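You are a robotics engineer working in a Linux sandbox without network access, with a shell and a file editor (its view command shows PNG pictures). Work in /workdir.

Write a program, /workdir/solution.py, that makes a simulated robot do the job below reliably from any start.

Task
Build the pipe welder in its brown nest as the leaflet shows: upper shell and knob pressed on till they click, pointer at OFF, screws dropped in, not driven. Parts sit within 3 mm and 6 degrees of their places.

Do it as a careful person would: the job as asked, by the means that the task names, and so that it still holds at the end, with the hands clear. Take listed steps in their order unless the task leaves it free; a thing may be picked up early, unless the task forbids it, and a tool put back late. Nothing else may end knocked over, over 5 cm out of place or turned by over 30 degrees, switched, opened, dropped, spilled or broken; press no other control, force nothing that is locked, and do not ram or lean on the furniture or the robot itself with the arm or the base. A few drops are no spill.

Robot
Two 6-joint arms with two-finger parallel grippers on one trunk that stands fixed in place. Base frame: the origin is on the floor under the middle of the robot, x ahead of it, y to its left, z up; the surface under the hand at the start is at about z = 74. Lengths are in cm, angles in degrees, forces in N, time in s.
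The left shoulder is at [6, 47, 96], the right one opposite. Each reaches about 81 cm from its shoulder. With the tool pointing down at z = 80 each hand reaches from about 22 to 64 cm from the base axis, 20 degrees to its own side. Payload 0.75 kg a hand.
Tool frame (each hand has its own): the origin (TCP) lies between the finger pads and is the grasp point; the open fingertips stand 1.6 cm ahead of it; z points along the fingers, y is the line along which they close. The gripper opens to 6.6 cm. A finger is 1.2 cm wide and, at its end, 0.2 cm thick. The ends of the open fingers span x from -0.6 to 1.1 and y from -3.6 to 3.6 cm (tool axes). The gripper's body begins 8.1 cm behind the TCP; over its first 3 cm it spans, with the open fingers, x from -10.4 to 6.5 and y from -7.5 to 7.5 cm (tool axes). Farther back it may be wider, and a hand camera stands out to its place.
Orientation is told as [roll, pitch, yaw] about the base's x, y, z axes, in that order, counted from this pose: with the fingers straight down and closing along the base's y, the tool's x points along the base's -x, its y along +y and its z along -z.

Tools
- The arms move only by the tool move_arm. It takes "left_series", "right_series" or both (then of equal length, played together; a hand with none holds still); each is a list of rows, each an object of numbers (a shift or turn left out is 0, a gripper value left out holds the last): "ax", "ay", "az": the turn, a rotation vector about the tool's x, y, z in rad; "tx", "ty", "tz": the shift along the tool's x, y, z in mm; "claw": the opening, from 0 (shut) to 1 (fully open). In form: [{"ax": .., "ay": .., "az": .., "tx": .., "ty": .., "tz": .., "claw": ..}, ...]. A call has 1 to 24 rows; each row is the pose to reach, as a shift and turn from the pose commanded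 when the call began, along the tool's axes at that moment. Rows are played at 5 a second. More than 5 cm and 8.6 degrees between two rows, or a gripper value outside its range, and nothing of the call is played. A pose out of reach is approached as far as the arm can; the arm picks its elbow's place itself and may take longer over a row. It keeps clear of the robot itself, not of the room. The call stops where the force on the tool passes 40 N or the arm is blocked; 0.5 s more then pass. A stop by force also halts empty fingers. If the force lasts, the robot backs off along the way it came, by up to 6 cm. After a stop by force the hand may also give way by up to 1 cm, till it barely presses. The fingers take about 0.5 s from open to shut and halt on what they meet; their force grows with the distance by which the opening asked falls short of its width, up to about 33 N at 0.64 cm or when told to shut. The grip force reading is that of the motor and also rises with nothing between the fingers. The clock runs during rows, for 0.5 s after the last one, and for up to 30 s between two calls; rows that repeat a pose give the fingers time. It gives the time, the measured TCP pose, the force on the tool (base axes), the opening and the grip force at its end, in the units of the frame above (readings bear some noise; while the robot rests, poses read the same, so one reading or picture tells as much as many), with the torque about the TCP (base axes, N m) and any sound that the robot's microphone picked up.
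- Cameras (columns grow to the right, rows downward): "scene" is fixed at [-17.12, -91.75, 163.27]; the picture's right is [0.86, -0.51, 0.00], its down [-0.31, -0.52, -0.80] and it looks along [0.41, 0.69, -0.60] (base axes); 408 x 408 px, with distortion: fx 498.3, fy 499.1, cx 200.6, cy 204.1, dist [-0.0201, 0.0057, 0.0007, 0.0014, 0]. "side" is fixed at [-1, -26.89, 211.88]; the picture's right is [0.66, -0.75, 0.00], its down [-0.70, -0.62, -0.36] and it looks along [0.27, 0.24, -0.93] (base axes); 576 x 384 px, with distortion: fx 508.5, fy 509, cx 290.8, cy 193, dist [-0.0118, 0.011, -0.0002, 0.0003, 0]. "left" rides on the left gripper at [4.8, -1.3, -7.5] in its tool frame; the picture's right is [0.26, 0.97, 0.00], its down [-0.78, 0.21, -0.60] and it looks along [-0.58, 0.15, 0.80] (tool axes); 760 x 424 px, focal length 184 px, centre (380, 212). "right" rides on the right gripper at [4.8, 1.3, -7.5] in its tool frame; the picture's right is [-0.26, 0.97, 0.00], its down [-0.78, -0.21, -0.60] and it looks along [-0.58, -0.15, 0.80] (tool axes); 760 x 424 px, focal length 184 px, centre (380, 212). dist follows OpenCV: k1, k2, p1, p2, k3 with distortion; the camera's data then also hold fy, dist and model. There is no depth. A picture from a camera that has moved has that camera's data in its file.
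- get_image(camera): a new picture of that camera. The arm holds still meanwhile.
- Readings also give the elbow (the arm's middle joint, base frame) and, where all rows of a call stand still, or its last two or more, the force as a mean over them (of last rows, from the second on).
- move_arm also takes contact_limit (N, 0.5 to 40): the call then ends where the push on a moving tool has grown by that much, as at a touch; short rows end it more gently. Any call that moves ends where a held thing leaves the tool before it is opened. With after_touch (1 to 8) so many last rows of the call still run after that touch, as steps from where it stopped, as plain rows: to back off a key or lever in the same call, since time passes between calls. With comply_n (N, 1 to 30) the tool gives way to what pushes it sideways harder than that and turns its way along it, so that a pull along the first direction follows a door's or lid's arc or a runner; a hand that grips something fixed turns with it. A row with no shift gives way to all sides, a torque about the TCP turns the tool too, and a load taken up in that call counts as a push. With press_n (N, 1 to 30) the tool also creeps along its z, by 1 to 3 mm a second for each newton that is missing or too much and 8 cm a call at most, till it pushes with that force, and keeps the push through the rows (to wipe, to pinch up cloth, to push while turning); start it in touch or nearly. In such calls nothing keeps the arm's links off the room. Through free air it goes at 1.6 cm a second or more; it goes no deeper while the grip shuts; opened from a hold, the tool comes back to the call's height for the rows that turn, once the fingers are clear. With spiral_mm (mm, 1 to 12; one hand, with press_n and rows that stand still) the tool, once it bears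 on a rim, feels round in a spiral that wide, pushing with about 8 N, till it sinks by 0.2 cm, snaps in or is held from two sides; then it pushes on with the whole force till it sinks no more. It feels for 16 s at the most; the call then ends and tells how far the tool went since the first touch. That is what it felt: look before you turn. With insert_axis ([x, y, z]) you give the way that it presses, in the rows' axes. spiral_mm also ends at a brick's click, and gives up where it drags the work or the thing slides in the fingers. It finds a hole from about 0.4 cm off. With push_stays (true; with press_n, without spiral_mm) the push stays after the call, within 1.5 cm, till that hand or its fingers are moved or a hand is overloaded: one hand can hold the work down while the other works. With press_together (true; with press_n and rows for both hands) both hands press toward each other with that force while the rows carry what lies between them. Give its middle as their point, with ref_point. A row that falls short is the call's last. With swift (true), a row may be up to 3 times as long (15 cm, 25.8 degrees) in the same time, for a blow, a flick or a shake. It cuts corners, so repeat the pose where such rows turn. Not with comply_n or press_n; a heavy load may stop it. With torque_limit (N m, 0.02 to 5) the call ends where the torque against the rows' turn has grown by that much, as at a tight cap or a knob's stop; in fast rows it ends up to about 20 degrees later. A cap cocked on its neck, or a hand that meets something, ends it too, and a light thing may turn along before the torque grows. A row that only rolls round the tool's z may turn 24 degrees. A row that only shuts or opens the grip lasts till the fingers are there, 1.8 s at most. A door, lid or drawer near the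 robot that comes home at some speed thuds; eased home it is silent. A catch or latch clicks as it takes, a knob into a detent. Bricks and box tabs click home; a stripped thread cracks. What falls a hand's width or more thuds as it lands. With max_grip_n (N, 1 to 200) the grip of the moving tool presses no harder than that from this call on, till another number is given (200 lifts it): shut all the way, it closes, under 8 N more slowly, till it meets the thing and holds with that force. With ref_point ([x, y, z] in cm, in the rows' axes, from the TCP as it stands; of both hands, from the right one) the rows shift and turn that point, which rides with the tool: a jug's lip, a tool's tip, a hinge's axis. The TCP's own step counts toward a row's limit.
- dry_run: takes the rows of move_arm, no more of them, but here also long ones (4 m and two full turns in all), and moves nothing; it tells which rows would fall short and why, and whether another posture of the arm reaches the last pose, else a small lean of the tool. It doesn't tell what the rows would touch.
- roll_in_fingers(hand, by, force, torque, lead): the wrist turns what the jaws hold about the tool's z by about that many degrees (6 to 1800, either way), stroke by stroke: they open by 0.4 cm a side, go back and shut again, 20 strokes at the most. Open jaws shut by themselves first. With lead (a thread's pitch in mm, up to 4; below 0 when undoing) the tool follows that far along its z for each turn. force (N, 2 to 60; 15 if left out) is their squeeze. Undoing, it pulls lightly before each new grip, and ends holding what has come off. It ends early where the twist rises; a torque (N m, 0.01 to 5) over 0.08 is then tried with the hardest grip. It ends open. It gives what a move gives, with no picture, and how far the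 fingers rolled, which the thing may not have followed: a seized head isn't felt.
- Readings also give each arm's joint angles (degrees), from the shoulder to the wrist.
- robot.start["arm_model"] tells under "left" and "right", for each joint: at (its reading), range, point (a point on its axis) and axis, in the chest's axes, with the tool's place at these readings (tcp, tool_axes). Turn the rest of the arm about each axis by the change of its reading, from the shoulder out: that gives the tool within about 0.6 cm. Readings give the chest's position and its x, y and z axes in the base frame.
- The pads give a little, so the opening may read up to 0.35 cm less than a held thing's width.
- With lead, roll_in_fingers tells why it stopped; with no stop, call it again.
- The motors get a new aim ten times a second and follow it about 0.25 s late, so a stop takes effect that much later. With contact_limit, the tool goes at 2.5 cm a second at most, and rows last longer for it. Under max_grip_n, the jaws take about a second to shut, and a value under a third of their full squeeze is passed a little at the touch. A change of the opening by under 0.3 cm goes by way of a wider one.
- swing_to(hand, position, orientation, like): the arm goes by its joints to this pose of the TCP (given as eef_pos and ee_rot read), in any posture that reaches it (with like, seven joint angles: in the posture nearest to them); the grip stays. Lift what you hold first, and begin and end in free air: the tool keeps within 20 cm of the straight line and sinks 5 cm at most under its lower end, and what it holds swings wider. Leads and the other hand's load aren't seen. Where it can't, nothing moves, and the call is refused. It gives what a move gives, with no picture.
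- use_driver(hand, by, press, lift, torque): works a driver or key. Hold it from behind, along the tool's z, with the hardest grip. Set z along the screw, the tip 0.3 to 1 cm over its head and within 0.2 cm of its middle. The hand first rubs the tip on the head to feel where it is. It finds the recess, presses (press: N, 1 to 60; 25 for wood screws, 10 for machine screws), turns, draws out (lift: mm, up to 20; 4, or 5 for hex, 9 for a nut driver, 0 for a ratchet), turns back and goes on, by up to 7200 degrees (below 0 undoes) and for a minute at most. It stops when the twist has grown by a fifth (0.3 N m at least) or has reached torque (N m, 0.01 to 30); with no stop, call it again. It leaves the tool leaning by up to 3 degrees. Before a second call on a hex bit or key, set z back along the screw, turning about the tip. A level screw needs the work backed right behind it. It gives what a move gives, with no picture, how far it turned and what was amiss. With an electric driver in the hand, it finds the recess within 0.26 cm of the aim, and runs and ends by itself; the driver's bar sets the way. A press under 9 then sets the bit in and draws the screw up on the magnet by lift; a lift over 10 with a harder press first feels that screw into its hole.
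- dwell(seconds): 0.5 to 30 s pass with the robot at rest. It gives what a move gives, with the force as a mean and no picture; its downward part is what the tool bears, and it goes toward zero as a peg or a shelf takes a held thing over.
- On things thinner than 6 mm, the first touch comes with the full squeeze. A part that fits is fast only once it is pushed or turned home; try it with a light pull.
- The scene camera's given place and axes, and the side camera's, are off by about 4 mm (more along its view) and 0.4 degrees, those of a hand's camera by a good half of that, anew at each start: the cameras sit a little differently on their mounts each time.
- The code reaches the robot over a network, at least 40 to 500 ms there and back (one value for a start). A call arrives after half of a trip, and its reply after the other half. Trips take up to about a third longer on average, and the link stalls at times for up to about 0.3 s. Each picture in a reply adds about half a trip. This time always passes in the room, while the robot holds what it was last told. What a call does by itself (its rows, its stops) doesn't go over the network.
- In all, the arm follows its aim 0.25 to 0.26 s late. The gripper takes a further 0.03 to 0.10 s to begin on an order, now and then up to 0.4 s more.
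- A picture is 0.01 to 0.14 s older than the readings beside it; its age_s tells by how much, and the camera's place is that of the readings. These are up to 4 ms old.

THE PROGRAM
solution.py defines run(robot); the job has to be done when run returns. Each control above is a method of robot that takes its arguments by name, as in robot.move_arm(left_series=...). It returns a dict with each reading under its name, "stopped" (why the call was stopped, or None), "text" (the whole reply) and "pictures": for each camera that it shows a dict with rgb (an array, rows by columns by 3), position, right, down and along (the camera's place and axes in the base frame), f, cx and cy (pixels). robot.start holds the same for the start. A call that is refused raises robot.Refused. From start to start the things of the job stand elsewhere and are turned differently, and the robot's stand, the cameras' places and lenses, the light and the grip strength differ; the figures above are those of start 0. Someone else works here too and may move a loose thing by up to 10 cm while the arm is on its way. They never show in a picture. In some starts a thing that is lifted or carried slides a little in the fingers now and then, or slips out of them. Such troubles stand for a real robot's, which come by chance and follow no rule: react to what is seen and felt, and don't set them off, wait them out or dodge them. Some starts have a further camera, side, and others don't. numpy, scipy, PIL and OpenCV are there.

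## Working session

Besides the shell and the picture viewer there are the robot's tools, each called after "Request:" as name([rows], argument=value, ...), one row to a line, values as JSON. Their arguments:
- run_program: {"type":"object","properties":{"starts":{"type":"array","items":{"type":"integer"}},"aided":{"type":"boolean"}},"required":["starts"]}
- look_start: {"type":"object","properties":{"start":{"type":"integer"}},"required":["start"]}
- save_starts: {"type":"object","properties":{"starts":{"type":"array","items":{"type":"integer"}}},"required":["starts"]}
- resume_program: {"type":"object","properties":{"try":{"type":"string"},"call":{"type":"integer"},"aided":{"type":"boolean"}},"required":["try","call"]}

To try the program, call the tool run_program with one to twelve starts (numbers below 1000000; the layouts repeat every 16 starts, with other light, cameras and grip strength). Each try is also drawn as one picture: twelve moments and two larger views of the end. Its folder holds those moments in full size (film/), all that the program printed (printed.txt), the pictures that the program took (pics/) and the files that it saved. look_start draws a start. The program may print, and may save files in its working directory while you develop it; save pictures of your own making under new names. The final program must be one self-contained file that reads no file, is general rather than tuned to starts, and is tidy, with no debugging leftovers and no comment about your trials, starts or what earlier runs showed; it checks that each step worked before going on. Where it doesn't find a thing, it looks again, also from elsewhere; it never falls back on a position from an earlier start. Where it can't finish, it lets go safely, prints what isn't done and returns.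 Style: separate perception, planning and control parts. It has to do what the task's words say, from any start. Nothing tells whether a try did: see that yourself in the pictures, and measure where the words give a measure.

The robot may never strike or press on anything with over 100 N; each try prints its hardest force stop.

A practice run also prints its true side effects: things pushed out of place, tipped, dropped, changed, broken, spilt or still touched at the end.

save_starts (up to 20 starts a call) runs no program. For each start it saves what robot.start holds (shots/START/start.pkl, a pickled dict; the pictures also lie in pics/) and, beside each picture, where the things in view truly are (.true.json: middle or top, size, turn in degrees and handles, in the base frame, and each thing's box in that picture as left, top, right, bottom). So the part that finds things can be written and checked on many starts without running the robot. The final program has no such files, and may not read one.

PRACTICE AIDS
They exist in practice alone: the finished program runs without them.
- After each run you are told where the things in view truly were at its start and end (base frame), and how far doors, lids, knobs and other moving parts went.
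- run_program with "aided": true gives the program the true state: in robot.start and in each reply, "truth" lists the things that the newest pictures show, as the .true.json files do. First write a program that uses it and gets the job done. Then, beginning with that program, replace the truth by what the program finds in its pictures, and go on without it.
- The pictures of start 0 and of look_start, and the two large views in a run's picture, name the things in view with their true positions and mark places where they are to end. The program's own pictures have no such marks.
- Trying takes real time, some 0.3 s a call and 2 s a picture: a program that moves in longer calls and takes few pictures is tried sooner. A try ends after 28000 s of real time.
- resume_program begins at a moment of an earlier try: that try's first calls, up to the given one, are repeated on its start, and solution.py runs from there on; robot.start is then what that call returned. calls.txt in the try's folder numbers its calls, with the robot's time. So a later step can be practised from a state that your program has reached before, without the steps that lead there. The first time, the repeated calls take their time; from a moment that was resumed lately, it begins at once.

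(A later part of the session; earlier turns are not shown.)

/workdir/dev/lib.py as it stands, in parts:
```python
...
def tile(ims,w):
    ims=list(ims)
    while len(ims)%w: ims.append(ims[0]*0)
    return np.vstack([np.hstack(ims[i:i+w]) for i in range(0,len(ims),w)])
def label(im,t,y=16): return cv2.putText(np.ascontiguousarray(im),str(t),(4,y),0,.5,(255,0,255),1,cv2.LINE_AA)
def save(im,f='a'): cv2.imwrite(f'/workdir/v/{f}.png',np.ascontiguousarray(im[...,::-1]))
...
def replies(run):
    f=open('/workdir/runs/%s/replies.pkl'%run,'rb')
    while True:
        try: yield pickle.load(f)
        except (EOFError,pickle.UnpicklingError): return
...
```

```bash
cd /workdir; cat src/h_plan.py src/e_kinematics.py
```

```text
# ======================================================================================
# Planning: grasps, and ways to bring a part to its seat
# ======================================================================================


def finger_points(gap):
    """Points on the fingers, in the tool's frame."""
    points = []
    for rise in np.r_[np.arange(0, 2.5, 0.2), np.arange(2.5, 7.1, 0.75)]:
        inner, outer = gap / 2 + 0.102 * rise, gap / 2 + 0.2 + 0.43 * min(rise, 5.6)
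        xs = np.linspace(-0.13 - 0.365 * rise, 0.84 + (0.2 if rise < 5 else 0.3) * rise, 5 + int(rise))
        points += [(x, sign * y, TIP_Z - rise) for x in xs for y in (inner, outer) for sign in (-1, 1)]
    return np.array(points)


BODY_POINTS = np.array([(x, y, z) for z in (-8.1, -11.1, -15.0) for x, half in (
    (-10.4, 3.0), (-8.0, 3.0), (-5.5, 3.0), (-3.0, 7.5), (0.0, 7.5), (3.0, 7.5), (4.8, 3.5), (6.5, 3.5))
                        for y in np.linspace(-half, half, 7)])
BODY_GUARD = np.array([(9.1, 0, -9), (-6, 0, -9)] + [(x, side * y, -9) for side in (-1, 1)
                                                     for x, y in ((0, 10.7), (7, 7.5), (-4.5, 7.5))])
STAND_EDGE = 15.2
BENCH_EDGE = -19.0
LEANS = (0, 8, -8, 16, -16, 24, -24, 32, -32, 40, -38, 46, -44, 52)
OPENING, LETTING_GO = 0.9, 0.36
DETOUR = 20.0


class Grasp:
    """A way to hold a part: hand is the tool's pose in the part's frame."""

    def __init__(self, cost, point, yaw, width, lean, back, spare):
        self.cost, self.point, self.width, self.lean, self.spare = cost, np.array(point, float), width, lean, spare
        self.hand = pose(point) @ turn("z", yaw - 90) @ DOWN @ turn("y", -lean) @ pose(-TIP - back * UP)

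    def gap(self, twist=0.0):
        """The opening with which the fingers come down."""
        return min(self.width + OPENING + abs(twist) / 40, FULL_GAP)

    def twisted(self, place, twist):
        """The pose into which the closing fingers turn a part."""
        pivot = apply(place, self.point)
        return pose(pivot) @ turn("z", twist) @ pose(-pivot) @ place


def grasps_of(kind, upright=True):
    leans = LEANS if upright else LEANS + (90, -90, 70, -70, 110, -110, 136, -136, 128, -128, 142, -142)
    if kind.screw and upright:
        leans = [lean for lean in leans if lean >= 0]
    return [Grasp(3 * rank + 12 * back, point, yaw + flip, width, lean, back - kind.depth, rank >= len(kind.grips))
            for rank, (point, yaw, width) in enumerate(kind.grips + kind.spare) for flip in (0, 180) for lean in leans
            for back in ((0,) if upright else (0, 0.2, 0.35))]


def tool_lean(tool):
    return 180 - lean_of(tool)


class Judge:
    """Rates poses of a hand among the things on the bench. Lower is better; None means impossible."""

    def __init__(self, relief):
        self.relief = relief
        self._fingers = {}

    def fingers_room(self, tool, gap, margin):
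        gap = round(gap, 1)
        if gap not in self._fingers:
            self._fingers[gap] = finger_points(gap)
        return self.relief.room(apply(tool, self._fingers[gap]), margin)

    def reach(self, arm, tool, lift):
        chain = arm.chain
        if chain.stretch(tool) < -4:
            return None
        for height in (lift, 0):
            joints = arm.calibration.joints(shifted(tool, height * UP))
            read = chain.forward(joints)
            if not chain.reaches(read, 0.7) or apply(read, BODY_GUARD)[:, 0].min() < STAND_EDGE:
                return None
        return (4 * max(0.0, 2.5 - chain.stretch(read)) + 1.5 * max(0.0, joints[1] - 65)
                + 0.2 * max(0.0, abs(joints[5]) - 140) + 0.5 * max(0.0, 30 - joints[4]))

    def hand(self, arm, tool, gap, lift, sink=0.0):
        """sink: how much higher than planned the hand may let go."""
        if tool[2, 2] > -0.56 or abs(tool[2, 1]) > 0.45:
            return None
        cost = self.reach(arm, tool, lift)
        if cost is None or self.relief.room(apply(tool, BODY_POINTS), 0.6) < 0.3:
            return None
        for margin, penalty in ((0.4, 0), (0.2, 4), (0.1, 10), (0.0, 25)):
            if self.fingers_room(tool, gap, margin) + sink > 0.02:
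                return cost + penalty + 40 * abs(tool[2, 1])
        return None

    def best(self, arm, hand, places, gap, lift, lean_cost, sink=0.0):
        """The cost and the best of some poses of a part that look alike."""
        rated = []
        for place in places:
            tool = place @ hand
            cost = self.hand(arm, tool, gap, lift, sink)
            if cost is not None:
                spun = abs(arm.chain.solve(tool)[5])
                rated.append((cost + lean_cost * tool_lean(tool) + 0.01 * spun, place))
        return min(rated, key=lambda item: item[0]) if rated else (None, None)

    def vantage(self, arm, point, distance, slope, spun, gap):
        """A free pose from which the camera has a point in view; slope tells how obliquely."""
        bearing = arm.chain.bearing(point)
        options = itertools.product(range(-20, 57, 4), range(-90, 91, 15), (0, 3, 6), (0, 2, 4, 6))
        for lean, swivel, farther, outward in sorted(options, key=lambda item: np.abs(item) @ (0.1, 0.05, 0.7, 0.7)):
            tool = turn("z", bearing) @ turn("y", -lean) @ turn("z", spun + swivel) @ DOWN
            aim = [4.8 - slope * (distance + farther), 0, distance + farther - 7.5]
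            tool = shifted(tool, point + [outward, 0, 0] - apply(tool, aim))
            cost = self.reach(arm, tool, 0)
            if cost is not None and cost < 3 and self.relief.room(apply(tool, BODY_POINTS), 1.5) > 1.5 and \
                    self.fingers_room(tool, gap, 1.0) > 1:
                return tool
        return None

    def pressing(self, arms, point):
        """The arm and the pose with which shut fingertips best press on a point, or None."""
        rated = []
        for arm, lean in itertools.product(arms, LEANS[:9]):
            hand = Grasp(0, (0, 0, 0.5 * abs(np.sin(np.radians(lean)))), 0, 0, lean, 0, False).hand
            cost, place = self.best(arm, hand, [flat_pose(*point, yaw) for yaw in range(0, 360, 20)], 0, 3.0, 0.5, 0.2)
            if cost is not None:
                rated.append((cost, arm, place @ hand))
        return min(rated, key=lambda item: item[0])[1:] if rated else None


class Move:
    """One pick and place: the arm, the grasp, and the part's pose before and after.

    twist: how far the closing fingers turn the part.
    """

    def __init__(self, cost, arm, grasp, start, twist, goal=None, to_seat=False):
        self.cost, self.arm, self.grasp, self.start, self.twist = cost, arm, grasp, start, twist
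        self.goal, self.to_seat = goal, to_seat

    def ending(self, cost, goal, to_seat):
        return Move(self.cost + cost, self.arm, self.grasp, self.start, self.twist, goal, to_seat)


def cheapest(moves):
    return min((move for move in moves if move is not None), key=lambda move: move.cost, default=None)


class Planner:
    """Finds the next move for a part: straight to its seat, or to a free spot from which that is easier."""

    def __init__(self, scene, arms, name):
        self.scene, self.arms, self.name, self.kind = scene, arms, name, KINDS[name]
        self.judge = Judge(scene.relief(without=[name]))
        self.place = scene.places[name]
        self.grasps = grasps_of(self.kind, lean_of(self.place) < 45)
        seats = [scene.seat(name) @ twist for twist in self.kind.alike()]
        self.endings = []
        for arm, grasp in itertools.product(arms, self.grasps):
            cost, goal = self.judge.best(arm, grasp.hand, seats, grasp.width + LETTING_GO, self.kind.entry + 1.5, 0.35,
                                         min(0.3, self.kind.entry / 2))
            if cost is not None and not grasp.spare:
                self.endings.append((cost, arm, grasp, goal))
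        self.endings.sort(key=lambda item: item[0] + item[2].cost)

    def pick(self, arm, grasp, place, twists=(0,)):
        for twist in twists:
            starts = [place @ alike for alike in self.kind.alike()]
            turned = [grasp.twisted(start, twist) for start in starts] if twist else starts
            cost, best = self.judge.best(arm, grasp.hand, turned, grasp.gap(twist), 3.0, 0.2)
            if cost is not None:
                start = next(start for start, other in zip(starts, turned) if other is best)
                return Move(cost + grasp.cost + abs(twist), arm, grasp, start, twist)
        return None

    def picks(self, place, count, twists=(0,)):
        moves = [self.pick(arm, grasp, place, twists) for arm, grasp in itertools.product(self.arms, self.grasps)]
        return sorted(filter(None, moves), key=lambda move: move.cost)[:count]

    def put(self, picks, spots):
        """The best move that sets the part down in one of some poses."""
        rated = [(pick, self.judge.best(pick.arm, pick.grasp.hand, spots, pick.grasp.gap(), 3.0, 0.2)) for pick in picks]
        return cheapest(pick.ending(cost + DETOUR, spot, False) for pick, (cost, spot) in rated if cost is not None)

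    def direct(self, place):
        best = None
        for cost, arm, grasp, goal in self.endings:
            if best is not None and cost + grasp.cost >= best.cost:
                break
            pick = self.pick(arm, grasp, place)
            best = cheapest([best, pick and pick.ending(cost, goal, True)])
        return best

    def free_spots(self, side, near):
        """Poses of the part on one of its sides, on level ground with room round them, nearest to a point first."""
        kind, relief = self.kind, self.judge.relief
        side = shifted(side, -apply(side, kind.middle) * [1, 1, 0] - apply(side, kind.skin)[:, 2].min() * UP)
        body = np.unique(np.round(apply(side, kind.skin) * [2, 2, 0]) / 2, axis=0)
        base = body * (0.6 if kind.big else 2.0)
        grid = np.array(list(itertools.product(np.arange(-36, 39, 2.0), np.arange(-15, 12, 2.0), [0.0])))
        grid[:, 2] = relief.height(apply(self.scene.station, grid), 0.0)[0]
        for x, y, level in grid[np.argsort(np.linalg.norm(apply(self.scene.station, grid) - near, axis=1))]:
            for yaw in range(0, 360, 30) if level < 1.1 else ():
                spot = flat_pose(x, y, level, yaw)
                points, spot = apply(spot, body), self.scene.station @ spot
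                if points[:, 1].min() > BENCH_EDGE + 1 and points[:, 0].max() < 40 and \
                        relief.room(apply(spot, body), 0.8 if kind.big else 1.8) > -0.1 and \
                        relief.height(apply(spot, base), 0.0)[0].min() > level - 0.1:
                    yield spot @ side

    def detour(self, to_beat, twists=(0,)):
        """The best move to an upright pose from which the part can go to its seat."""
        picks = self.picks(self.place, None, twists)
        picks = [pick for pick in picks if abs(pick.grasp.lean) < 56][:14]
        if not picks or not self.endings:
            return None
        best, floor = None, DETOUR + picks[0].cost + self.endings[0][0]
        for count, spot in enumerate(self.free_spots(pose(), self.place[:3, 3]) if floor < to_beat else ()):
            way = 0.05 * length(spot[:3, 3] - self.place[:3, 3]) + 0.01 * count
            if floor + way + 2 >= to_beat:
                break
            move = self.put(picks, [spot])
            onward = self.direct(spot) if move is not None and move.cost + way < to_beat else None
            if onward is not None and move.cost + onward.cost + way < to_beat:
                best, to_beat = move, move.cost + onward.cost + way
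        return best

    def turn_round(self):
        """A move that lays a fallen part so that it can then be stood up."""
        picks = self.picks(self.place, 30)
        sides = [side for side, _ in self.kind.sides()[1:-1]]
        if lean_of(self.place) < 135:
            sides = [min(sides, key=lambda side: length(side[2, :3] - self.place[2, :3]))]
        if self.kind.turns == ROUND:
            sides = [side @ alike for side in sides for alike in self.kind.alike()[::2]]
        standing = [grasp for grasp in self.grasps if 36 < abs(grasp.lean) < 56]
        for side in sides if picks else ():
            handy = picks[0].arm.chain.shoulder * [1, 0.6, 0] + [32, 0, BENCH_Z]
            for spot in itertools.islice(self.free_spots(side, handy), 240):
                move = self.put(picks, [spot])
                if move is not None:
                    onward = filter(None, (self.pick(move.arm, grasp, spot) for grasp in standing))
                    upright = [shifted(turn("z", yaw), apply(spot, self.kind.middle) * [1, 1, 0]
                                       + apply(spot, self.kind.skin)[:, 2].min() * UP) for yaw in range(0, 360, 30)]
                    if self.put(list(onward), upright):
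                        return move
        return None

    def put_back(self, move, held):
        """A move that stands a held part on the bench, with the hand turned as it was meant to be if need be."""
        for hand in (inverse(held), move.grasp.hand):
            for spot in itertools.islice(self.free_spots(pose(), self.place[:3, 3]), 600):
                if self.judge.hand(move.arm, spot @ hand, move.grasp.gap(), 3.0) is not None:
                    return Move(0, move.arm, move.grasp, self.place, 0, spot @ hand @ held)
        return Move(0, move.arm, move.grasp, self.place, 0, move.start @ move.grasp.hand @ held)

    def next_move(self):
        if lean_of(self.place) > 45:
            return self.detour(np.inf) or self.turn_round()
        direct = self.direct(self.place)
        return self.detour(np.inf if direct is None else direct.cost) or direct or self.detour(np.inf, (14, -14, 28, -28))
# ======================================================================================
# Control: the arms
# ======================================================================================

DOWN = np.diag([-1.0, 1.0, -1.0, 1.0])


def about_y(angle):
    c, s = np.cos(angle), np.sin(angle)
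    return np.array([[c, 0, s], [0, 1, 0], [-s, 0, c]])


def about_z(angle):
    c, s = np.cos(angle), np.sin(angle)
    return np.array([[c, -s, 0], [s, c, 0], [0, 0, 1]])


class Chain:
    """An arm's kinematics. Joints, in degrees: waist, shoulder, elbow, forearm roll, wrist, spin."""

    MARGINS = np.array([5, 1.5, 5, 10, 4, 8])

    def __init__(self, model, chest):
        points = np.array(model["point"]) + np.round(chest)
        self.shoulder = points[1]
        upper = points[3] - points[1]
        self.upper, self.fore = length(upper), length(points[5] - points[3])
        self.hand = length(np.array(model["tcp"]) + np.round(chest) - points[5])
        self.crook = np.arctan2(length(upper[:2]), upper[2]) - np.radians(model["at"][1])
        self.limits = np.array(model["range"])[[0, 1, 3, 4, 5, 6]]

    def frames(self, joints):
        """The tool's pose, and a point on and the direction of each joint's axis."""
        q = np.radians(joints)
        waist = about_z(q[0])
        elbow = self.shoulder + self.upper * (waist @ about_y(q[1] + self.crook))[:, 2]
        fore = waist @ about_y(q[1] + q[2])
        wrist = elbow + self.fore * fore[:, 2]
        rolled = fore @ about_z(q[3])
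        tool = rolled @ about_y(q[4]) @ about_z(q[5])
        points = np.array([self.shoulder, self.shoulder, elbow, wrist, wrist, wrist])
        axes = np.array([UP, waist[:, 1], waist[:, 1], fore[:, 2], rolled[:, 1], tool[:, 2]])
        return pose(wrist + self.hand * tool[:, 2], tool), points, axes

    def forward(self, joints):
        return self.frames(joints)[0]

    def jacobian(self, joints):
        """The tool's shift (cm) and turn (rad) for one degree of each joint."""
        tool, points, axes = self.frames(joints)
        return np.radians(np.vstack([np.cross(axes, tool[:3, 3] - points).T, axes.T]))

    def stretch(self, tool):
        """How much nearer than its full reach the wrist stays to the shoulder."""
        return self.upper + self.fore - length(tool[:3, 3] - self.hand * tool[:3, 2] - self.shoulder)

    def solve(self, tool):
        """The joints that give a pose; for a pose out of reach, those of the stretched arm."""
        wrist = tool[:3, 3] - self.hand * tool[:3, 2] - self.shoulder
        cosine = (wrist @ wrist - self.upper ** 2 - self.fore ** 2) / (2 * self.upper * self.fore)
        bend = np.arccos(np.clip(cosine, -1, 1))
        waist = np.arctan2(wrist[1], wrist[0])
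        upper = np.arctan2(length(wrist[:2]), wrist[2]) - np.arctan2(
            self.fore * np.sin(bend), self.upper + self.fore * np.cos(bend))
        rest = (about_z(waist) @ about_y(upper + bend)).T @ tool[:3, :3]
        return np.degrees([waist, upper - self.crook, bend + self.crook, np.arctan2(rest[1, 2], rest[0, 2]),
                           np.arccos(np.clip(rest[2, 2], -1, 1)), np.arctan2(rest[2, 1], -rest[2, 0])])

    def reaches(self, tool, spare=0.8):
        """Whether a pose lies well inside the arm's range."""
        joints = self.solve(tool)
        inside = (joints > self.limits[:, 0] + self.MARGINS).all() and (joints < self.limits[:, 1] - self.MARGINS).all()
        return bool(inside and self.stretch(tool) > spare and joints[4] > 15 and abs(joints[3]) < 100)

    def bearing(self, point):
        return float(np.degrees(np.arctan2(point[1] - self.shoulder[1], point[0] - self.shoulder[0])))


class Calibration:
    """Where a hand truly is for a reading of its motors, as learned from its pictures.

    The unknowns are six joint offsets, a shift and two tilts of the shoulder, and a shift of the fingers.
    """

    SPREAD = np.array([2.0, 0.4, 0.5, 2.5, 2.0, 3.5, 1.5, 1.5, 0.3, 0.1, 0.1, 0.06, 0.06, 0.08])
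    SCATTER = np.linalg.inv(belief(0.03, 0.04))

    def __init__(self, chain):
        self.chain = chain
        self.forget()

    def forget(self):
        self.state, self.covariance = np.zeros(len(self.SPREAD)), np.diag(self.SPREAD ** 2)
        self.sightings = []

    def base(self):
        tilt = spin(np.radians(np.r_[self.state[9:11], 0]))
        return pose(self.chain.shoulder + self.state[6:9], tilt) @ pose(-self.chain.shoulder)

    def tool(self, joints):
        return self.base() @ self.chain.forward(joints + self.state[:6]) @ pose(self.state[11:])

    def joints(self, tool):
        return self.chain.solve(inverse(self.base()) @ tool @ pose(-self.state[11:])) - self.state[:6]

    def effects(self, joints):
        """The tool's pose, and how each unknown nudges it."""
        tool = self.tool(joints)
        tilts = np.radians(np.c_[np.cross(np.eye(3)[:2], tool[:3, 3] - self.chain.shoulder), np.eye(3)[:2]]).T
        return tool, np.hstack([self.chain.jacobian(joints + self.state[:6]), np.eye(6)[:, :3], tilts,
                                np.eye(6)[:, :3] @ tool[:3, :3]])

    def doubt(self, joints):
        """The covariance of the tool's pose."""
        effects = self.effects(joints)[1]
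        return effects @ self.covariance @ effects.T + self.SCATTER

    def learn(self, joints, tool, information):
        """Takes in a pose that a picture showed, and solves anew; sightings that disagree count less."""
        weight = np.linalg.inv(np.linalg.inv(information + 1e-6 * np.eye(6)) + self.SCATTER)
        self.sightings = self.sightings[:20] + self.sightings[20:][-19:] + [(joints, tool, weight)]
        for attempt in range(3 if len(self.sightings) < 6 else 1):
            total = np.diag(self.SPREAD ** -2.0)
            pull = -total @ self.state
            for joints, seen, weight in self.sightings:
                expected, effects = self.effects(joints)
                miss = difference(expected, seen)
                trust = 1 if len(self.sightings) < 6 and attempt == 0 else 1 / (1 + miss @ weight @ miss / 40)
                total = total + trust * effects.T @ weight @ effects
                pull = pull + trust * effects.T @ weight @ miss
            self.covariance = np.linalg.inv(total)
            self.state = self.state + self.covariance @ pull
```

```bash
cd /workdir; cat dev/lib.py dev/summ.py dev/lg.py dev/tr.py dev/fits.py; python dev/summ.py 024
```

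```text
"""exec all src modules into one namespace"""
import os
os.environ.setdefault('OPENBLAS_NUM_THREADS','1')
import re,glob,pickle,sys,time,json
for _f in sorted(glob.glob('/workdir/src/*.py')): exec(compile(open(_f).read(),_f,'exec'),globals())
np.set_printoptions(precision=3,suppress=True,linewidth=200)
def tile(ims,w):
    ims=list(ims)
    while len(ims)%w: ims.append(ims[0]*0)
    return np.vstack([np.hstack(ims[i:i+w]) for i in range(0,len(ims),w)])
def label(im,t,y=16): return cv2.putText(np.ascontiguousarray(im),str(t),(4,y),0,.5,(255,0,255),1,cv2.LINE_AA)
def save(im,f='a'): cv2.imwrite(f'/workdir/v/{f}.png',np.ascontiguousarray(im[...,::-1]))
def Kmat(v): return np.array([[v.focal[0],0,v.centre[0]],[0,v.focal[1],v.centre[1]],[0,0,1]])
def ortho(v,frame,x0,x1,y0,y1,z,S,grid=True):
    """plane z of frame; image right = +x, up = +y"""
    o=apply(frame,[x0,y1,z]); H=Kmat(v)@v.camera[:3,:3].T@np.c_[frame[:3,0]/S,-frame[:3,1]/S,o-v.eye]
    im=cv2.warpPerspective(v.rgb,H,(int((x1-x0)*S),int((y1-y0)*S)),flags=cv2.INTER_CUBIC|cv2.WARP_INVERSE_MAP)
    return gridded(im,x0,x1,y0,y1,S) if grid else im
def gridded(im,x0,x1,y0,y1,S):
    im=np.ascontiguousarray(im)
    for x in range(int(np.ceil(x0)),int(x1)+1):
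        cv2.putText(im,str(x),(int((x-x0)*S)-5,12),0,.4,(255,0,255),1)
        for y in range(int(np.ceil(y0)),int(y1)+1): cv2.drawMarker(im,(int(round((x-x0)*S)),int(round((y1-y)*S))),(0,0,255),0,5)
    for y in range(int(np.ceil(y0)),int(y1)+1): cv2.putText(im,str(y),(0,int((y1-y)*S)+4),0,.4,(255,0,255),1)
    return im
def crop(v,c,half,n,pts=(),gamma=1.0):
    """virtual camera aimed at c; pts = list of (world points, colour)"""
    a=np.asarray(c)-v.eye; D=length(a); a=a/D; r=unit(-v.camera[:3,0]+a*(a@v.camera[:3,0])); d=np.cross(a,r); f=n/2*D/half
    K=np.array([[f,0,n/2],[0,f,n/2],[0,0,1]]); B=np.c_[r,d,a]
    im=cv2.warpPerspective(v.rgb,Kmat(v)@v.camera[:3,:3].T@B@np.linalg.inv(K),(n,n),flags=cv2.INTER_CUBIC|cv2.WARP_INVERSE_MAP)
    if gamma!=1: im=(255*(im/255.)**gamma).astype(np.uint8)
    for P,col in pts:
        if not len(P): continue
        u=(np.asarray(P)-v.eye)@B@K.T; u=u[:,:2]/u[:,2:]
        for x,y in u:
            if 0<=x<n and 0<=y<n: cv2.circle(im,(int(x*16),int(y*16)),12,col,-1,cv2.LINE_AA,4)
    return im
def edgepts(v,solid,place,others=None,spacing=1.5): return apply(place,Outline(v,solid,place,others,spacing).points)
def overlay(v,items,s=2):
    im=cv2.resize(v.rgb,None,fx=s,fy=s,interpolation=cv2.INTER_CUBIC)
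    for P,col in items:
        if len(P):
            for x,y in (v.project(P)+.5)*s-.5:
                if abs(x)<5000 and abs(y)<5000: cv2.circle(im,(int(x*16),int(y*16)),10,col,-1,cv2.LINE_AA,4)
    return im[::-1,::-1].copy()
def truth(s):
    T={}
    for f in glob.glob(f'/workdir/shots/{s%16}/pics/*.true.json'):
        for t in json.load(open(f))['things']: T[t['name']]=t
    return T
def goff(s): return np.array(truth(s)['mica shield']['centre'])-[58.4,-33,76]
def startof(s): return pickle.load(open(f'/workdir/shots/{s}/start.pkl','rb'))
def rot_rpy(rpy): return Rotation.from_euler('xyz',rpy,degrees=True).as_matrix()@np.diag([-1.,1,-1])
def tool_of(r,h): return pose(r[h+'_eef_pos'],rot_rpy(r[h+'_ee_rot']))
def data012(s): return pickle.load(open(f'/workdir/runs/012_start{s}/data.pkl','rb'))
def zoom(im,x0,x1,y0,y1,S,gamma=1.,step=10):
    """raw pixel crop with tick labels"""
    c=cv2.resize(im[y0:y1,x0:x1],None,fx=S,fy=S,interpolation=cv2.INTER_CUBIC)
    c=np.ascontiguousarray((255*(c/255.)**gamma).astype(np.uint8))
    for x in range(-(-x0//step)*step,x1,step):
        cv2.putText(c,str(x),(int((x-x0+.5)*S)-10,10),0,.35,(255,0,255),1)
        for y in range(-(-y0//step)*step,y1,step): cv2.circle(c,(int((x-x0+.5)*S),int((y-y0+.5)*S)),1,(255,0,255),-1)
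    for y in range(-(-y0//step)*step,y1,step): cv2.putText(c,str(y),(0,int((y-y0+.5)*S)+4),0,.35,(255,0,255),1)
    return c
def mask_fingers(v,cam,gap,grow=3):
    t=View({'rgb':v.rgb,'f':v.focal[0],'cx':380,'cy':212,'right':[1,0,0],'down':[0,1,0],'along':[0,0,1],'position':[0,0,0]},cam)
    m=np.zeros(v.rgb.shape[:2],np.uint8)
    for q in t.project(fingers(gap).faces): cv2.fillConvexPoly(m,np.rint(q*8).astype(np.int32),1,8,3)
    m[362:]=1; v.hidden=cv2.dilate(m,np.ones((2*grow+1,2*grow+1),np.uint8))
def handeye(shots,h):
    """shots = [(pic,reading)] -> nominal, corrected camera-in-tool"""
    from fitter import Group,bundle
    cam=[inverse(tool_of(r,h))@View(p).camera for p,r in shots]
    c=pose(np.median([k[:3,3] for k in cam],0),nearest_rotation(sum(k[:3,:3] for k in cam))); items=[]
    for p,r in shots:
        gap=round(r[h+'_finger_gap'],2)
        if gap<.5: continue
        v=View(p,shifted(c,-c[:3,3])); v.hidden[335:]=1; items.append((v,gap))
    g=Group(pose(),belief([.2,.2,.45],.15,c),items)
    bundle(lambda P,a:fingers(a).at(*-c[:3,3]),{},[],[g],(25,18,12,8,4,2),6.,rim=True,verbose=False)
    return c,inverse(g.place@pose(-c[:3,3]))@shifted(c,-c[:3,3])
def station_pose(s): return flat_pose(*(goff(s)+[44.2,2,74]),-90)
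def views(s,name=None):
    T,res=pickle.load(open(f'/tmp/views{s}.pkl','rb')); return [v for n,h,v in res if name is None or n.startswith(name)]
def showfit(v,fit,s=1):
    p=apply(fit.place,fit.outline.points); return label(overlay(v,[(p[fit.weights<.4],(255,0,0)),(p[fit.weights>=.4],(0,0,255))],s),'%.2f %d'%(fit.support,fit.count))
def best_views(V,c,n,maxd=30,elev=(0,90)):
    L=[]
    for v in V:
        d=np.asarray(c)-v.eye; e=np.degrees(np.arcsin(-unit(d)[2]))
        if v.local(c)[2]>2 and v.usable(v.project(c)+np.array([[0,0],[12,0],[-12,0],[0,12],[0,-12]])).all() and length(d)<maxd and elev[0]<=e<=elev[1]: L.append((length(d)*unit(v.local(c))[2],v))
    L.sort(key=lambda x:x[0]); return [v for _,v in L[:n]]
def scan_truth(s):
    T=pickle.load(open(f'/tmp/views{s}.pkl','rb'))[0]; return T if isinstance(T,dict) else {t['name']:t for t in T}
def part_pose(s,name):
    t=truth(s)[name]; return flat_pose(t['centre'][0],t['centre'][1],t['foot_top_z'][0],t['yaw'])
def median_ortho(V,F,x0,x1,y0,y1,z,S,minel=40):
    acc=0;W=0
    xs,ys=np.meshgrid(x0+np.arange(int((x1-x0)*S))/S,y1-np.arange(int((y1-y0)*S))/S); P=apply(F,np.stack([xs,ys,0*xs+z],-1))
    for v in V:
        px=v.project(P); d=P-v.eye; D=np.linalg.norm(d,axis=-1); el=-d[...,2]/D
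        w=(v.usable(px)&(v.local(P)[...,2]>1))*(el**2/D*10)**8
        im=cv2.remap(v.rgb,px.astype(np.float32),None,cv2.INTER_CUBIC).astype(float); acc=acc+im*w[...,None]; W=W+w
    return gridded((acc/np.maximum(W,1e-30)[...,None]).clip(0,255).astype(np.uint8),x0,x1,y0,y1,S)
def true_place(t,name):
    """pose from a truth entry (tilt direction unknown -> flat)"""
    k=KINDS[name]; p=flat_pose(*t['centre'],t['yaw'])
    return p@pose([0,0,-t['size'][2]/2])
def true_scene(s):
    sc=Scene(station_pose(s)); T=truth(s)
    for n in KINDS:
        if n in T and KINDS[n].home is None: sc.places[n]=true_place(T[n],n)
    if 'leaflet' in T: t=T['leaflet']; sc.leaflet=flat_pose(*t['centre'][:2],74,t['yaw'])@pose([0,-9.65,0])
    return sc
class FakeRobot:
    def __init__(s,k): s.start=startof(k)
LOG={'f':None,'n':0,'robot':None,'pics':True}
def _fmt(a):
    if isinstance(a,np.ndarray):
        if a.shape==(6,): return '[%s|%s]'%(' '.join('%.1f'%(10*x) for x in a[:3]),' '.join('%.1f'%np.degrees(x) for x in a[3:]))
        return '['+' '.join('%.2f'%x for x in a.ravel())+']'
    return '%.2f'%a if isinstance(a,float) else str(a)
def state(L): return "(%.1f %.1f %.1f F%.0f)" % (*(10 * about_z(np.pi / 2) @ (-L.miss() - L.kind.entry * UP)), L.arm.force[2])
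class _P(pickle.Pickler):
    def persistent_id(s,o): return 'robot' if isinstance(o,(Spy,Replay)) else None
class _U(pickle.Unpickler):
    def persistent_load(s,p): return s.robot
def load_snapshot(f,robot):
    u=_U(open(f,'rb')); u.robot=robot; return u.load()
def note(*a,view=None,fit=None,screw=None,snapshot=None):
    if LOG['f'] is None: LOG['f']=open('log.txt','w')
    tag=''; im=None
    if snapshot is not None and LOG.get('record'):
        os.makedirs('snaps',exist_ok=True); _P(open('snaps/%04d.pkl'%LOG.get('calls',0),'wb')).dump(snapshot)
    if fit is not None and fit.count and LOG['pics']: im=fitpics(fit)[-1]
    if screw is not None and LOG['pics']:
        S=screw; im=crop(S.views[-1],apply(S.place,[0,0,1.1]),2.0,360,[([apply(S.place,S.HEAD)+S.head@S.axes,S.place[:3,3]+S.end@S.axes],(255,0,0))],.8)
    if im is not None:
        LOG['n']+=1; tag='#%d'%LOG['n']; os.makedirs('fits',exist_ok=True); cv2.imwrite('fits/%03d.jpg'%LOG['n'],label(im,tag+' '+' '.join(map(_fmt,a[:3])))[...,::-1])
    print('%d c%d'%(LOG.get('clock',0),LOG.get('calls',0)),*map(_fmt,a),tag,file=LOG['f'],flush=True)
class Spy:
    """robot wrapper that keeps the clock and the truth, and records the replies"""
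    def __init__(s,r): s.r=r; s.start=r.start; s.Refused=r.Refused; s.truth={}; s.all=[]; s.rec=open('replies.pkl','wb'); pickle.dump(('start',{},dict(r.start)),s.rec); LOG['record']=True
    def __getattr__(s,k):
        f=getattr(s.r,k)
        def g(*a,**kw):
            try: o=f(*a,**kw)
            except s.Refused as e:
                note('REFUSED',k,str(e)[:200]); pickle.dump((k,kw,None),s.rec); raise
            pickle.dump((k,kw,dict(o)),s.rec); s.rec.flush(); digest(s,o)
            return o
        return g
def digest(s,o):
    LOG['calls']=LOG.get('calls',0)+1; LOG['clock']=o.get('clock',LOG.get('clock',0))
    if o.get('truth'):
        t=o['truth']; s.all=t['things'] if isinstance(t,dict) else t; s.truth={x['name']:x for x in s.all}
    if o.get('stopped'): note('STOPPED',o['stopped'][:110])
    if o.get('heard'): note('SOUND',o['heard'])
def replies(run):
    f=open('/workdir/runs/%s/replies.pkl'%run,'rb')
    while True:
        try: yield pickle.load(f)
        except (EOFError,pickle.UnpicklingError): return
class Replay:
    """plays a run's recorded replies from a call on"""
    class Refused(Exception): pass
    def __init__(s,run,call=0):
        s.it=replies(run); s.start=next(s.it)[2]; s.truth={}; s.all=[]; n=0
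        while n<call: n+=next(s.it)[2] is not None
        LOG['calls']=call
    def __getattr__(s,k):
        if k.startswith('_'): raise AttributeError(k)
        def g(*a,**kw):
            kk,_,o=next(s.it)
            if kk!=k: raise SystemExit('replay diverged at %d: %s for %s'%(LOG['calls'],k,kk))
            if o is None: raise s.Refused()
            digest(s,o); return o
        return g
def restore(run,call):
    R=Replay(run,call); w,name=load_snapshot('/workdir/runs/%s/snaps/%04d.pkl'%(run,call),R); return R,w,name
def said(arm): return ' / '.join(l for l in arm.reply['text'].split('\n') if not l.startswith(('left_','right_','clock','chest','left joints','right joints')))
def dev_robot(robot):
    s=int(re.findall(r'start(\d+)',os.getcwd())[-1]); R=LOG['robot']=Spy(robot); dev_fill(R,s); return s,R
def dev_truth(R,sc,n,s):
    M=sc.station@inverse(station_pose(s)); seat=inverse(M)@sc.seat(n)
    t=R.truth.get(n) or (min((x for x in R.all if x['name']=='shell screw'),key=lambda x:length(x['centre']-apply(seat,KINDS[n].middle)),default=None) if n[:5]=='screw' else None)
    if t: note('TRUTH',n,apply(inverse(seat),t['centre'])-KINDS[n].middle,'yaw',round(wrap(t['yaw']-yaw_of(seat),360/KINDS[n].turns)),'tilt',t['tilt'])
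def dev_fill(R,s):
    """a resumed run's start lacks pictures and arm model"""
    R.start=st=dict(R.start); st['pictures']=dict(st.get('pictures') or {})
    for h in ('left','right'):
        if h not in st['pictures']: st['pictures'][h]=R.get_image(camera=h)['pictures'][h]
    for k in ('arm_model','chest position'):
        if k not in st: st[k]=startof(s%16)[k]

def fitpics(fit,n=360,dots=True):
    o=[];k=0
    for v,ol in fit.outlines:
        if len(ol)<6: continue
        p=apply(fit.place,ol.points); w=fit.weights[k:k+len(ol)]; k+=len(ol); c=(p.min(0)+p.max(0))/2
        o.append(crop(v,c,max(2.2,length(p.max(0)-p.min(0))*.6),n,[(p[w<.4],(255,0,0)),(p[w>=.4],(0,255,255))] if dots else [],.8))
    return o
def loadviews(f):
    o=[]
    for d in pickle.load(open(f,'rb')): v=View.__new__(View); v.__dict__=d; o.append(v)
    return o
def survey_of(s):
    """views, estimated station, map from true base frame to the program's"""
    st=pickle.load(open('/tmp/st%d.pkl'%s,'rb')); return loadviews('/tmp/sv%d.pkl'%s),st,st@inverse(station_pose(s))
import sys,re,glob
for d in sorted(glob.glob('/workdir/runs/%s_start*'%sys.argv[1]),key=lambda d:int(d.split('start')[-1])):
    o=[];cur='';t0=None
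    for l in open(d+'/log.txt'):
        w=l.split()
        if len(w)<3: continue
        if w[2]=='ATTEMPT' and t0 is None: t0=int(w[0]); o.append('prep%d'%t0)
        if w[2]=='PLAN': cur+='P' if 'True' in l else 'D'
        if w[2]=='TRY': cur+='i' if ' IN ' in l else '.'
        if w[2]=='MISHAP': cur+='M'
        if w[2]=='CRASH': cur+='CRASH'
        if w[2]=='STOPPED': cur+='S'
        if w[2]=='SOUND': cur+='<%s>'%w[3]
        if w[2]=='STEP':
            o.append('%s:%s%s(%d)'%(w[3][:3] if w[3]!='screw' else 's',cur,'' if 'True' in l else '!!',int(w[0])-t0)); cur=''; t0=int(w[0]); cpu=w[-1]
    print(d.split('start')[-1],*o,'cpu',cpu)
import sys,re
# lg.py run_start part [maxlines] [skip]
run,part=sys.argv[1:3]; mx=int(sys.argv[3]) if len(sys.argv)>3 else 60; skip=int(sys.argv[4]) if len(sys.argv)>4 else 0; on=False; n=0
for l in open('/workdir/runs/%s/log.txt'%run.replace('_','_start')):
    w=l.split()
    if len(w)>3 and w[2]=='ATTEMPT' and ' '.join(w[3:]).startswith(part): on=True
    if on and not (len(w)>2 and w[2]=='look' and float(w[4])>.45):
        n+=1
        if skip<n<=mx+skip: print(l.rstrip()[:210])
    if on and len(w)>2 and w[2]=='STEP': break
from lib import *
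# tr.py run name c0 c1 : truth track in station frame
run=sys.argv[1].replace('_','_start'); s=int(run.split('start')[1]); St=inverse(station_pose(s)); last=None; n=-1
for k,kw,o in replies(run):
    if o is None: continue
    n+=1
    if n>int(sys.argv[4]): break
    t=o.get('truth')
    if n<int(sys.argv[3]) or not t: continue
    t=t['things'] if isinstance(t,dict) else t
    x=' '.join('%s y%d t%d'%(apply(St,x['centre']).round(2),wrap(x['yaw']+90),x['tilt']) for x in t if x['name'].startswith(sys.argv[2]))
    if x!=last and x: print(n,k,x)
    last=x or last
from lib import *
ims=[]; run=None
for a in sys.argv[1:]:
    if '_' in a: run=a.replace('_','_start')
    else: ims.append(label(cv2.resize(cv2.imread('/workdir/runs/%s/fits/%03d.jpg'%(run,int(a)))[...,::-1],(300,300),interpolation=cv2.INTER_AREA),run[9:],295))
save(tile(ims,5))
16 prep84 low:PiMPSMPMPi(194) red:Pi(43) gre:PiMDDDMDDPiMPMD!!(440) lam:Pi(59) mic:P....i(88) dia:Pi(51) sha:Pi(47) ter:P..ii..MPi(174) blu:Pi(52) roc:Pi(55) mai:Pi(53) hea:P...i(104) upp:Pii<snap>(65) poi:PMPi<snap>(85) s:Pi(42) s:P.i(44) s:Pi(32) s:P.....i(102) s:P.i(46) cpu 238.91
17 prep87 low:PiiMPi(151) red:Pii(47) gre:Pii(41) lam:Pi(57) mic:P...i(76) dia:DP.i.i(120) sha:Pi(42) ter:P....i(96) blu:DDPi(128) roc:Pii(68) mai:P..i(79) hea:Pi(50) upp:Piiiiii<snap>(113) poi:Pi<snap>(42) s:P..i(65) s:PSM!!(86) s:P.i(52) s:Pi(38) s:Pi(36) cpu 117.23
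19 prep96 low:Pi(78) red:Pii(61) gre:PiMDMDMDMDMDMDMDMDM!!(372) lam:Pi(64) mic:P...i(83) dia:Pi(59) sha:PMDPi(157) ter:!!(95) blu:Pi(62) roc:PMPi(110) mai:!!(93) cpu 200.48
20 prep78 low:DPi(119) red:Pi(26) gre:PMDMDMDMDMDMDMDMDM!!(205) lam:Pi(49) mic:P.ii(56) dia:P.ii(59) sha:Pi(39) ter:P......iiiiSM!!(215) blu:PiMP..i.ii(176) roc:DD!!(196) cpu 176.54
24 prep80 low:DPi(116) red:Pi(31) gre:PMPiMDMDDMD!!(327) lam:Pi(80) mic:Pi(33) dia:Pi(42) sha:PiiiiiiiiiiiiMPiiiiiiii(255) ter:P............MDDMDDMDMDSMDMDSM!!(484) blu:P....MP............MP............MP............MP....i.i.....MP.SMPiiMPi(995) roc:Pi(157) mai:Pi(42) hea:P......MP..i(237) upp:Pii!!(166) cpu 305.38
26 prep81 low:Piii(112) red:Pi(34) gre:PMDMDDDMDDDMD!!(377) lam:Pi(60) mic:Pi(40) dia:Pi(42) sha:DPi(86) ter:P.i(62) blu:DP..i(103) roc:DP.ii.MDMP.i(241) mai:Pi..i(83) hea:P......MP......MP......MP......MP......MP......MP.i(807) upp:P.i<snap>(77) poi:Pi<snap>(38) s:Pi(40) s:Pi(33) s:P..i.i.ii(114) s:P.....i(84) s:Pi(31) cpu 229.78
28 prep78 low:DPii(128) red:Pi.i(55) gre:Pii(43) lam:Pi(46) mic:P..i(55) dia:Pi(44) sha:Piii(68) ter:P..i...MP.iSM!!(248) blu:P.i(72) roc:Pi(46) mai:DDPi(130) hea:P......MP......MP......MP......MP......MP......MP.....i(926) upp:Piii.iiMPiiiiiiMPiiiiiiMPiiiiiiMPiiiiiiMPiiiiiiMPiiiiiiMPiiiiiiMPiiiiiiM!!(949) poi:Pi!!(162) cpu 198.72
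29 prep87 low:Pi(77) red:P.i(56) gre:PMDMDMDMDMDMDMDMDM!!(379) lam:P.i(75) mic:P............MP..i(259) dia:Pi(59) sha:DPi(106) ter:P.MPiMP...iSMMDP.i(341) blu:DDP.i(147) roc:P....i(104) mai:Pi(57) hea:PMP...i.i(172) upp:PiMP.iMP.iiiiiMPiiP.i..i.MP...i.iMP.iii.iMP.ii.i.MP..iiiiM!!(1099) poi:Pi!!(169) cpu 247.77
```

```bash
cd /workdir; python dev/lg.py 024_26 heater 46; echo; python dev/lg.py 024_17 heater 20
```

```text
1321 c673 ATTEMPT heater unit 0
1332 c678 close heater unit sc 44.3 q 0.65 sup 0.48 [-0.5 -0.3 0.2|-0.7 0.7 -0.2] lean 1 #156
1332 c678 PLAN heater unit left 5.38 0 0 True 4.15
1337 c680 measure heater unit 0.64 470 [0.1 -0.1 0.1|0.0 -0.0 0.0] #157
1337 c680 shows heater unit 0.50 of 70.5
1343 c683 grip heater unit [-0.05 -0.02 0.08] 5.47 22.10
1345 c685 held heater unit 0.69 482 [0.4 -0.1 -0.2|0.4 0.5 0.1] #158
1348 c687 measure lower shell 0.39 103 [-0.2 -0.0 0.0|-0.0 -0.0 0.0] #159
1348 c687 held heater unit 0.59 475 [0.0 -0.0 -0.1|0.0 0.2 0.0] #160
1363 c695 TRY heater unit no (-0.4 -1.2 0.1 F-1) land (0.5 0.2 -1.8 F10) sweep (0.7 0.6 -1.7 F8) raster (2.0 2.4 -1.3 F10)
1364 c697 measure lower shell 0.43 83 [0.1 0.1 -0.0|-0.0 -0.0 0.0] #161
1364 c697 held heater unit 0.60 515 [-2.5 -0.1 2.7|0.1 -6.4 -0.1] #162
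1379 c705 TRY heater unit no (0.3 -1.5 1.9 F-1) land (0.5 -0.6 -0.8 F9) sweep (0.8 -0.2 -1.1 F9) raster (1.6 0.9 -0.8 F8)
1381 c707 measure lower shell 0.37 86 [-0.0 0.0 -0.0|-0.0 -0.0 -0.0] #163
1381 c707 held heater unit 0.62 516 [-2.0 -0.0 2.8|-0.0 -6.8 0.0] #164
1390 c712 TRY heater unit no (0.5 0.1 2.3 F-1) land (0.7 0.3 -0.3 F6) sweep (1.2 1.6 -0.8 F8) raster (1.3 2.0 -0.2 F8)
1392 c714 measure lower shell 0.41 84 [-0.0 0.0 -0.0|-0.0 -0.0 -0.0] #165
1392 c714 held heater unit 0.62 521 [-1.9 -0.0 2.7|0.0 -6.5 -0.0] #166
1405 c721 TRY heater unit no (-0.2 -1.1 -0.8 F-2) land (0.0 0.1 -1.5 F6) sweep (0.5 0.6 -1.5 F6) raster (0.6 0.3 -1.4 F7)
1407 c723 measure lower shell 0.43 97 [-0.1 0.1 -0.0|-0.0 -0.0 -0.0] #167
1407 c723 held heater unit 0.62 521 [-2.1 0.0 2.9|-0.0 -7.1 0.0] #168
1417 c729 TRY heater unit no (0.2 -0.4 1.2 F-2) land (1.7 1.4 -0.9 F9) sweep (1.6 1.7 -0.6 F8) raster (1.1 1.6 -0.6 F5)
1419 c731 measure lower shell 0.42 86 [-0.2 -0.0 0.0|-0.0 -0.0 -0.0] #169
1419 c731 held heater unit 0.63 520 [-2.0 0.0 2.8|-0.0 -6.9 -0.0] #170
1433 c739 TRY heater unit no (-0.1 -1.2 0.0 F-1) land (1.3 1.1 -0.5 F10) sweep (1.4 1.2 -0.5 F9) raster (0.8 0.9 -1.0 F10)
1435 c741 measure lower shell 0.42 85 [-0.0 -0.0 0.0|-0.0 -0.0 -0.0] #171
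1435 c741 held heater unit 0.63 521 [-2.2 -0.0 3.1|0.0 -7.2 -0.0] #172
1435 c741 MISHAP the heater unit doesn't go in
1435 c741 ATTEMPT heater unit 1
1455 c752 close heater unit sc 47.7 q 0.74 sup 0.43 [1.3 -0.5 -1.7|-1.4 0.6 0.0] lean 1 #173
1455 c752 PLAN heater unit left 5.38 8 0 True 6.19
1460 c754 measure heater unit 0.59 454 [0.3 0.0 0.2|-0.3 -0.9 0.0] #174
1460 c754 shows heater unit 0.78 of 63.9
1466 c757 grip heater unit [-0.04 0.07 -0.03] 5.47 21.80
1468 c759 held heater unit 0.66 459 [-0.0 0.3 -0.0|-0.2 0.2 0.4] #175
1472 c761 measure lower shell 0.36 66 [-0.1 -0.0 0.0|0.0 -0.0 -0.1] #176
1472 c761 held heater unit 0.55 464 [0.0 0.0 -0.0|-0.2 0.1 0.1] #177
1486 c769 TRY heater unit no (1.7 2.0 4.8 F-0) land (1.1 2.4 -1.0 F8) sweep (1.5 3.1 -0.9 F9) raster (1.4 2.5 -0.9 F10)
1488 c771 measure lower shell 0.40 65 [0.2 0.0 -0.0|-0.0 0.0 0.0] #178
1488 c771 held heater unit 0.58 476 [-2.5 -0.2 3.3|-0.1 -7.5 -0.4] #179
1502 c779 TRY heater unit no (-0.6 -0.7 -0.1 F-2) land (-0.2 0.1 -0.3 F6) sweep (2.2 1.8 0.3 F7) raster (-2.0 -3.5 -6.0 F0) (-1.7 -3.3 -6.6 F3)
1504 c781 measure lower shell 0.44 75 [0.2 0.0 -0.0|-0.0 0.0 0.0] #180
1504 c781 held heater unit 0.56 470 [-1.1 0.1 2.4|-0.1 -4.9 0.1] #181
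1515 c787 TRY heater unit no (0.7 0.0 3.4 F-0) land (1.0 0.9 -0.1 F7) sweep (1.6 1.6 -0.4 F7) raster (1.9 2.2 0.2 F9)
1516 c789 measure lower shell 0.42 58 [0.0 -0.0 0.0|-0.0 -0.0 -0.0] #182
1516 c789 held heater unit 0.58 477 [-2.0 -0.1 3.3|0.1 -7.1 -0.2] #183

992 c531 ATTEMPT heater unit 0
1004 c536 close heater unit sc 56.1 q 0.70 sup 0.56 [-0.2 0.2 0.6|-0.8 0.7 0.0] lean 1 #139
1004 c536 PLAN heater unit left 5.38 0 0 True 4.63
1009 c538 measure heater unit 0.67 468 [0.0 -0.1 -0.0|0.1 -0.0 -0.2] #140
1009 c538 shows heater unit 0.61 of 70.7
1020 c543 grip heater unit [0.17 -0.14 0.14] 5.46 31.50
1022 c545 held heater unit 0.72 480 [0.1 0.1 0.5|-0.2 0.1 0.2] #141
1026 c547 measure lower shell 0.44 92 [0.0 -0.0 0.0|-0.0 -0.0 -0.0] #142
1026 c547 held heater unit 0.61 481 [-0.0 0.0 -0.1|-0.1 0.3 0.0] #143
1036 c553 TRY heater unit IN (-0.3 -0.0 0.3 F-2) land (-0.1 -0.3 -11.8 F-1)
1036 c554 held heater unit 0.62 483 [-0.2 0.0 0.2|-0.1 -0.5 -0.1] #144
1036 c554 in (-0.0 -0.2 -11.8 F-1) 0.90 [-0.02 -0.01 0.13]
1038 c555 down (0.1 -0.2 -13.1 F4)
1042 c559 measure heater unit 0.61 450 [-0.4 -0.1 0.3|-0.4 0.0 0.7] #145
1042 c559 shows heater unit 0.54 of 72.5
1042 c559 TRUTH heater unit [0.00 -0.08 0.02] yaw 0 tilt 0
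1042 c559 STEP heater unit True cpu 97.13
```

```bash
cd /workdir/dev; cat > pv.py <<'EOF'
from lib import *
# pv.py run_start call [call...] : pictures of the calls (next get_image at/after), optional -c x0 x1 y0 y1 scale
args=sys.argv[1:]; box=None
if '-c' in args:
    i=args.index('-c'); box=[int(a) for a in args[i+1:i+5]]; S=float(args[i+5]); args=args[:i]
ims=[]; want={}
for a in args:
    if '_' in a: run=a.replace('_','_start'); want[run]=[]
    else: want[run].append(int(a))
for run,cs in want.items():
    n=-1; cs=sorted(cs)
    for k,kw,o in replies(run):
        if o is None: continue
        n+=1
        if cs and n>=cs[0] and k=='get_image':
            im=o['pictures'][kw['camera']]['rgb']
            if box: im=cv2.resize(im[box[2]:box[3],box[0]:box[1]],None,fx=S,fy=S,interpolation=cv2.INTER_CUBIC)
            ims.append(label(im.copy(),'%s c%d'%(run[9:],n))); cs.pop(0)
        if not cs: break
save(tile(ims,max(1,min(len(ims),1560//ims[0].shape[1]))))
EOF
python pv.py 024_26 687 697 707 024_17 547 554 559; python tr.py 024_26 heater 676 742 | head -20; python tr.py 024_26 "lower" 600 742 | head -5;  python tr.py 024_17 heater 540 560
```

```text
676 get_image [-20.7  10.8   1.8] y25 t0
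683 move_arm [-20.8  10.8   1.8] y25 t0
684 move_arm [-20.9  10.5   4.6] y25 t1
686 move_arm [-6.6  2.7  4.9] y-1 t1
687 get_image [-6.7  2.7  4.8] y-1 t1
688 move_arm [-6.7  2.7  3.8] y0 t1
689 move_arm [-6.5  3.2  4.3] y0 t2
690 move_arm [-6.5  2.8  3.9] y0 t5
692 move_arm [-6.5  2.9  3.6] y0 t7
693 move_arm [-6.4  2.9  3.6] y0 t7
694 move_arm [-6.4  3.   3.6] y0 t7
695 move_arm [-6.3  3.2  3.6] y0 t7
696 move_arm [-6.1  3.4  5. ] y0 t7
698 move_arm [-6.5  3.2  4.1] y0 t7
699 move_arm [-6.6  3.1  4.1] y0 t7
700 move_arm [-6.6  2.9  3.9] y-1 t7
701 move_arm [-6.6  2.9  3.6] y-1 t7
703 move_arm [-6.5  2.9  3.6] y-1 t7
704 move_arm [-6.5  3.   3.6] y-1 t7
705 move_arm [-6.4  3.1  3.6] y-1 t7
600 move_arm [8.2 0.  1.9] y0 t0
609 move_arm [8.1 0.  1.9] y1 t0
617 move_arm [8.2 0.  1.9] y0 t0
652 move_arm [8.2 0.  1.9] y-1 t0
653 move_arm [8.2 0.  1.9] y0 t0
540 move_arm [-20.2   9.    1.8] y48 t0
543 move_arm [-20.1   9.    1.8] y48 t0
544 move_arm [-20.3   8.8   4.7] y48 t0
546 move_arm [-6.8  2.3  5.1] y1 t1
548 move_arm [-6.9  2.5  4.1] y1 t0
550 move_arm [-6.8  2.5  4.2] y1 t0
551 move_arm [-6.9  2.5  3.7] y1 t1
552 move_arm [-6.8  2.5  3.4] y1 t0
553 move_arm [-6.8  2.5  3. ] y1 t0
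555 move_arm [-6.8  2.5  2.9] y1 t0
```

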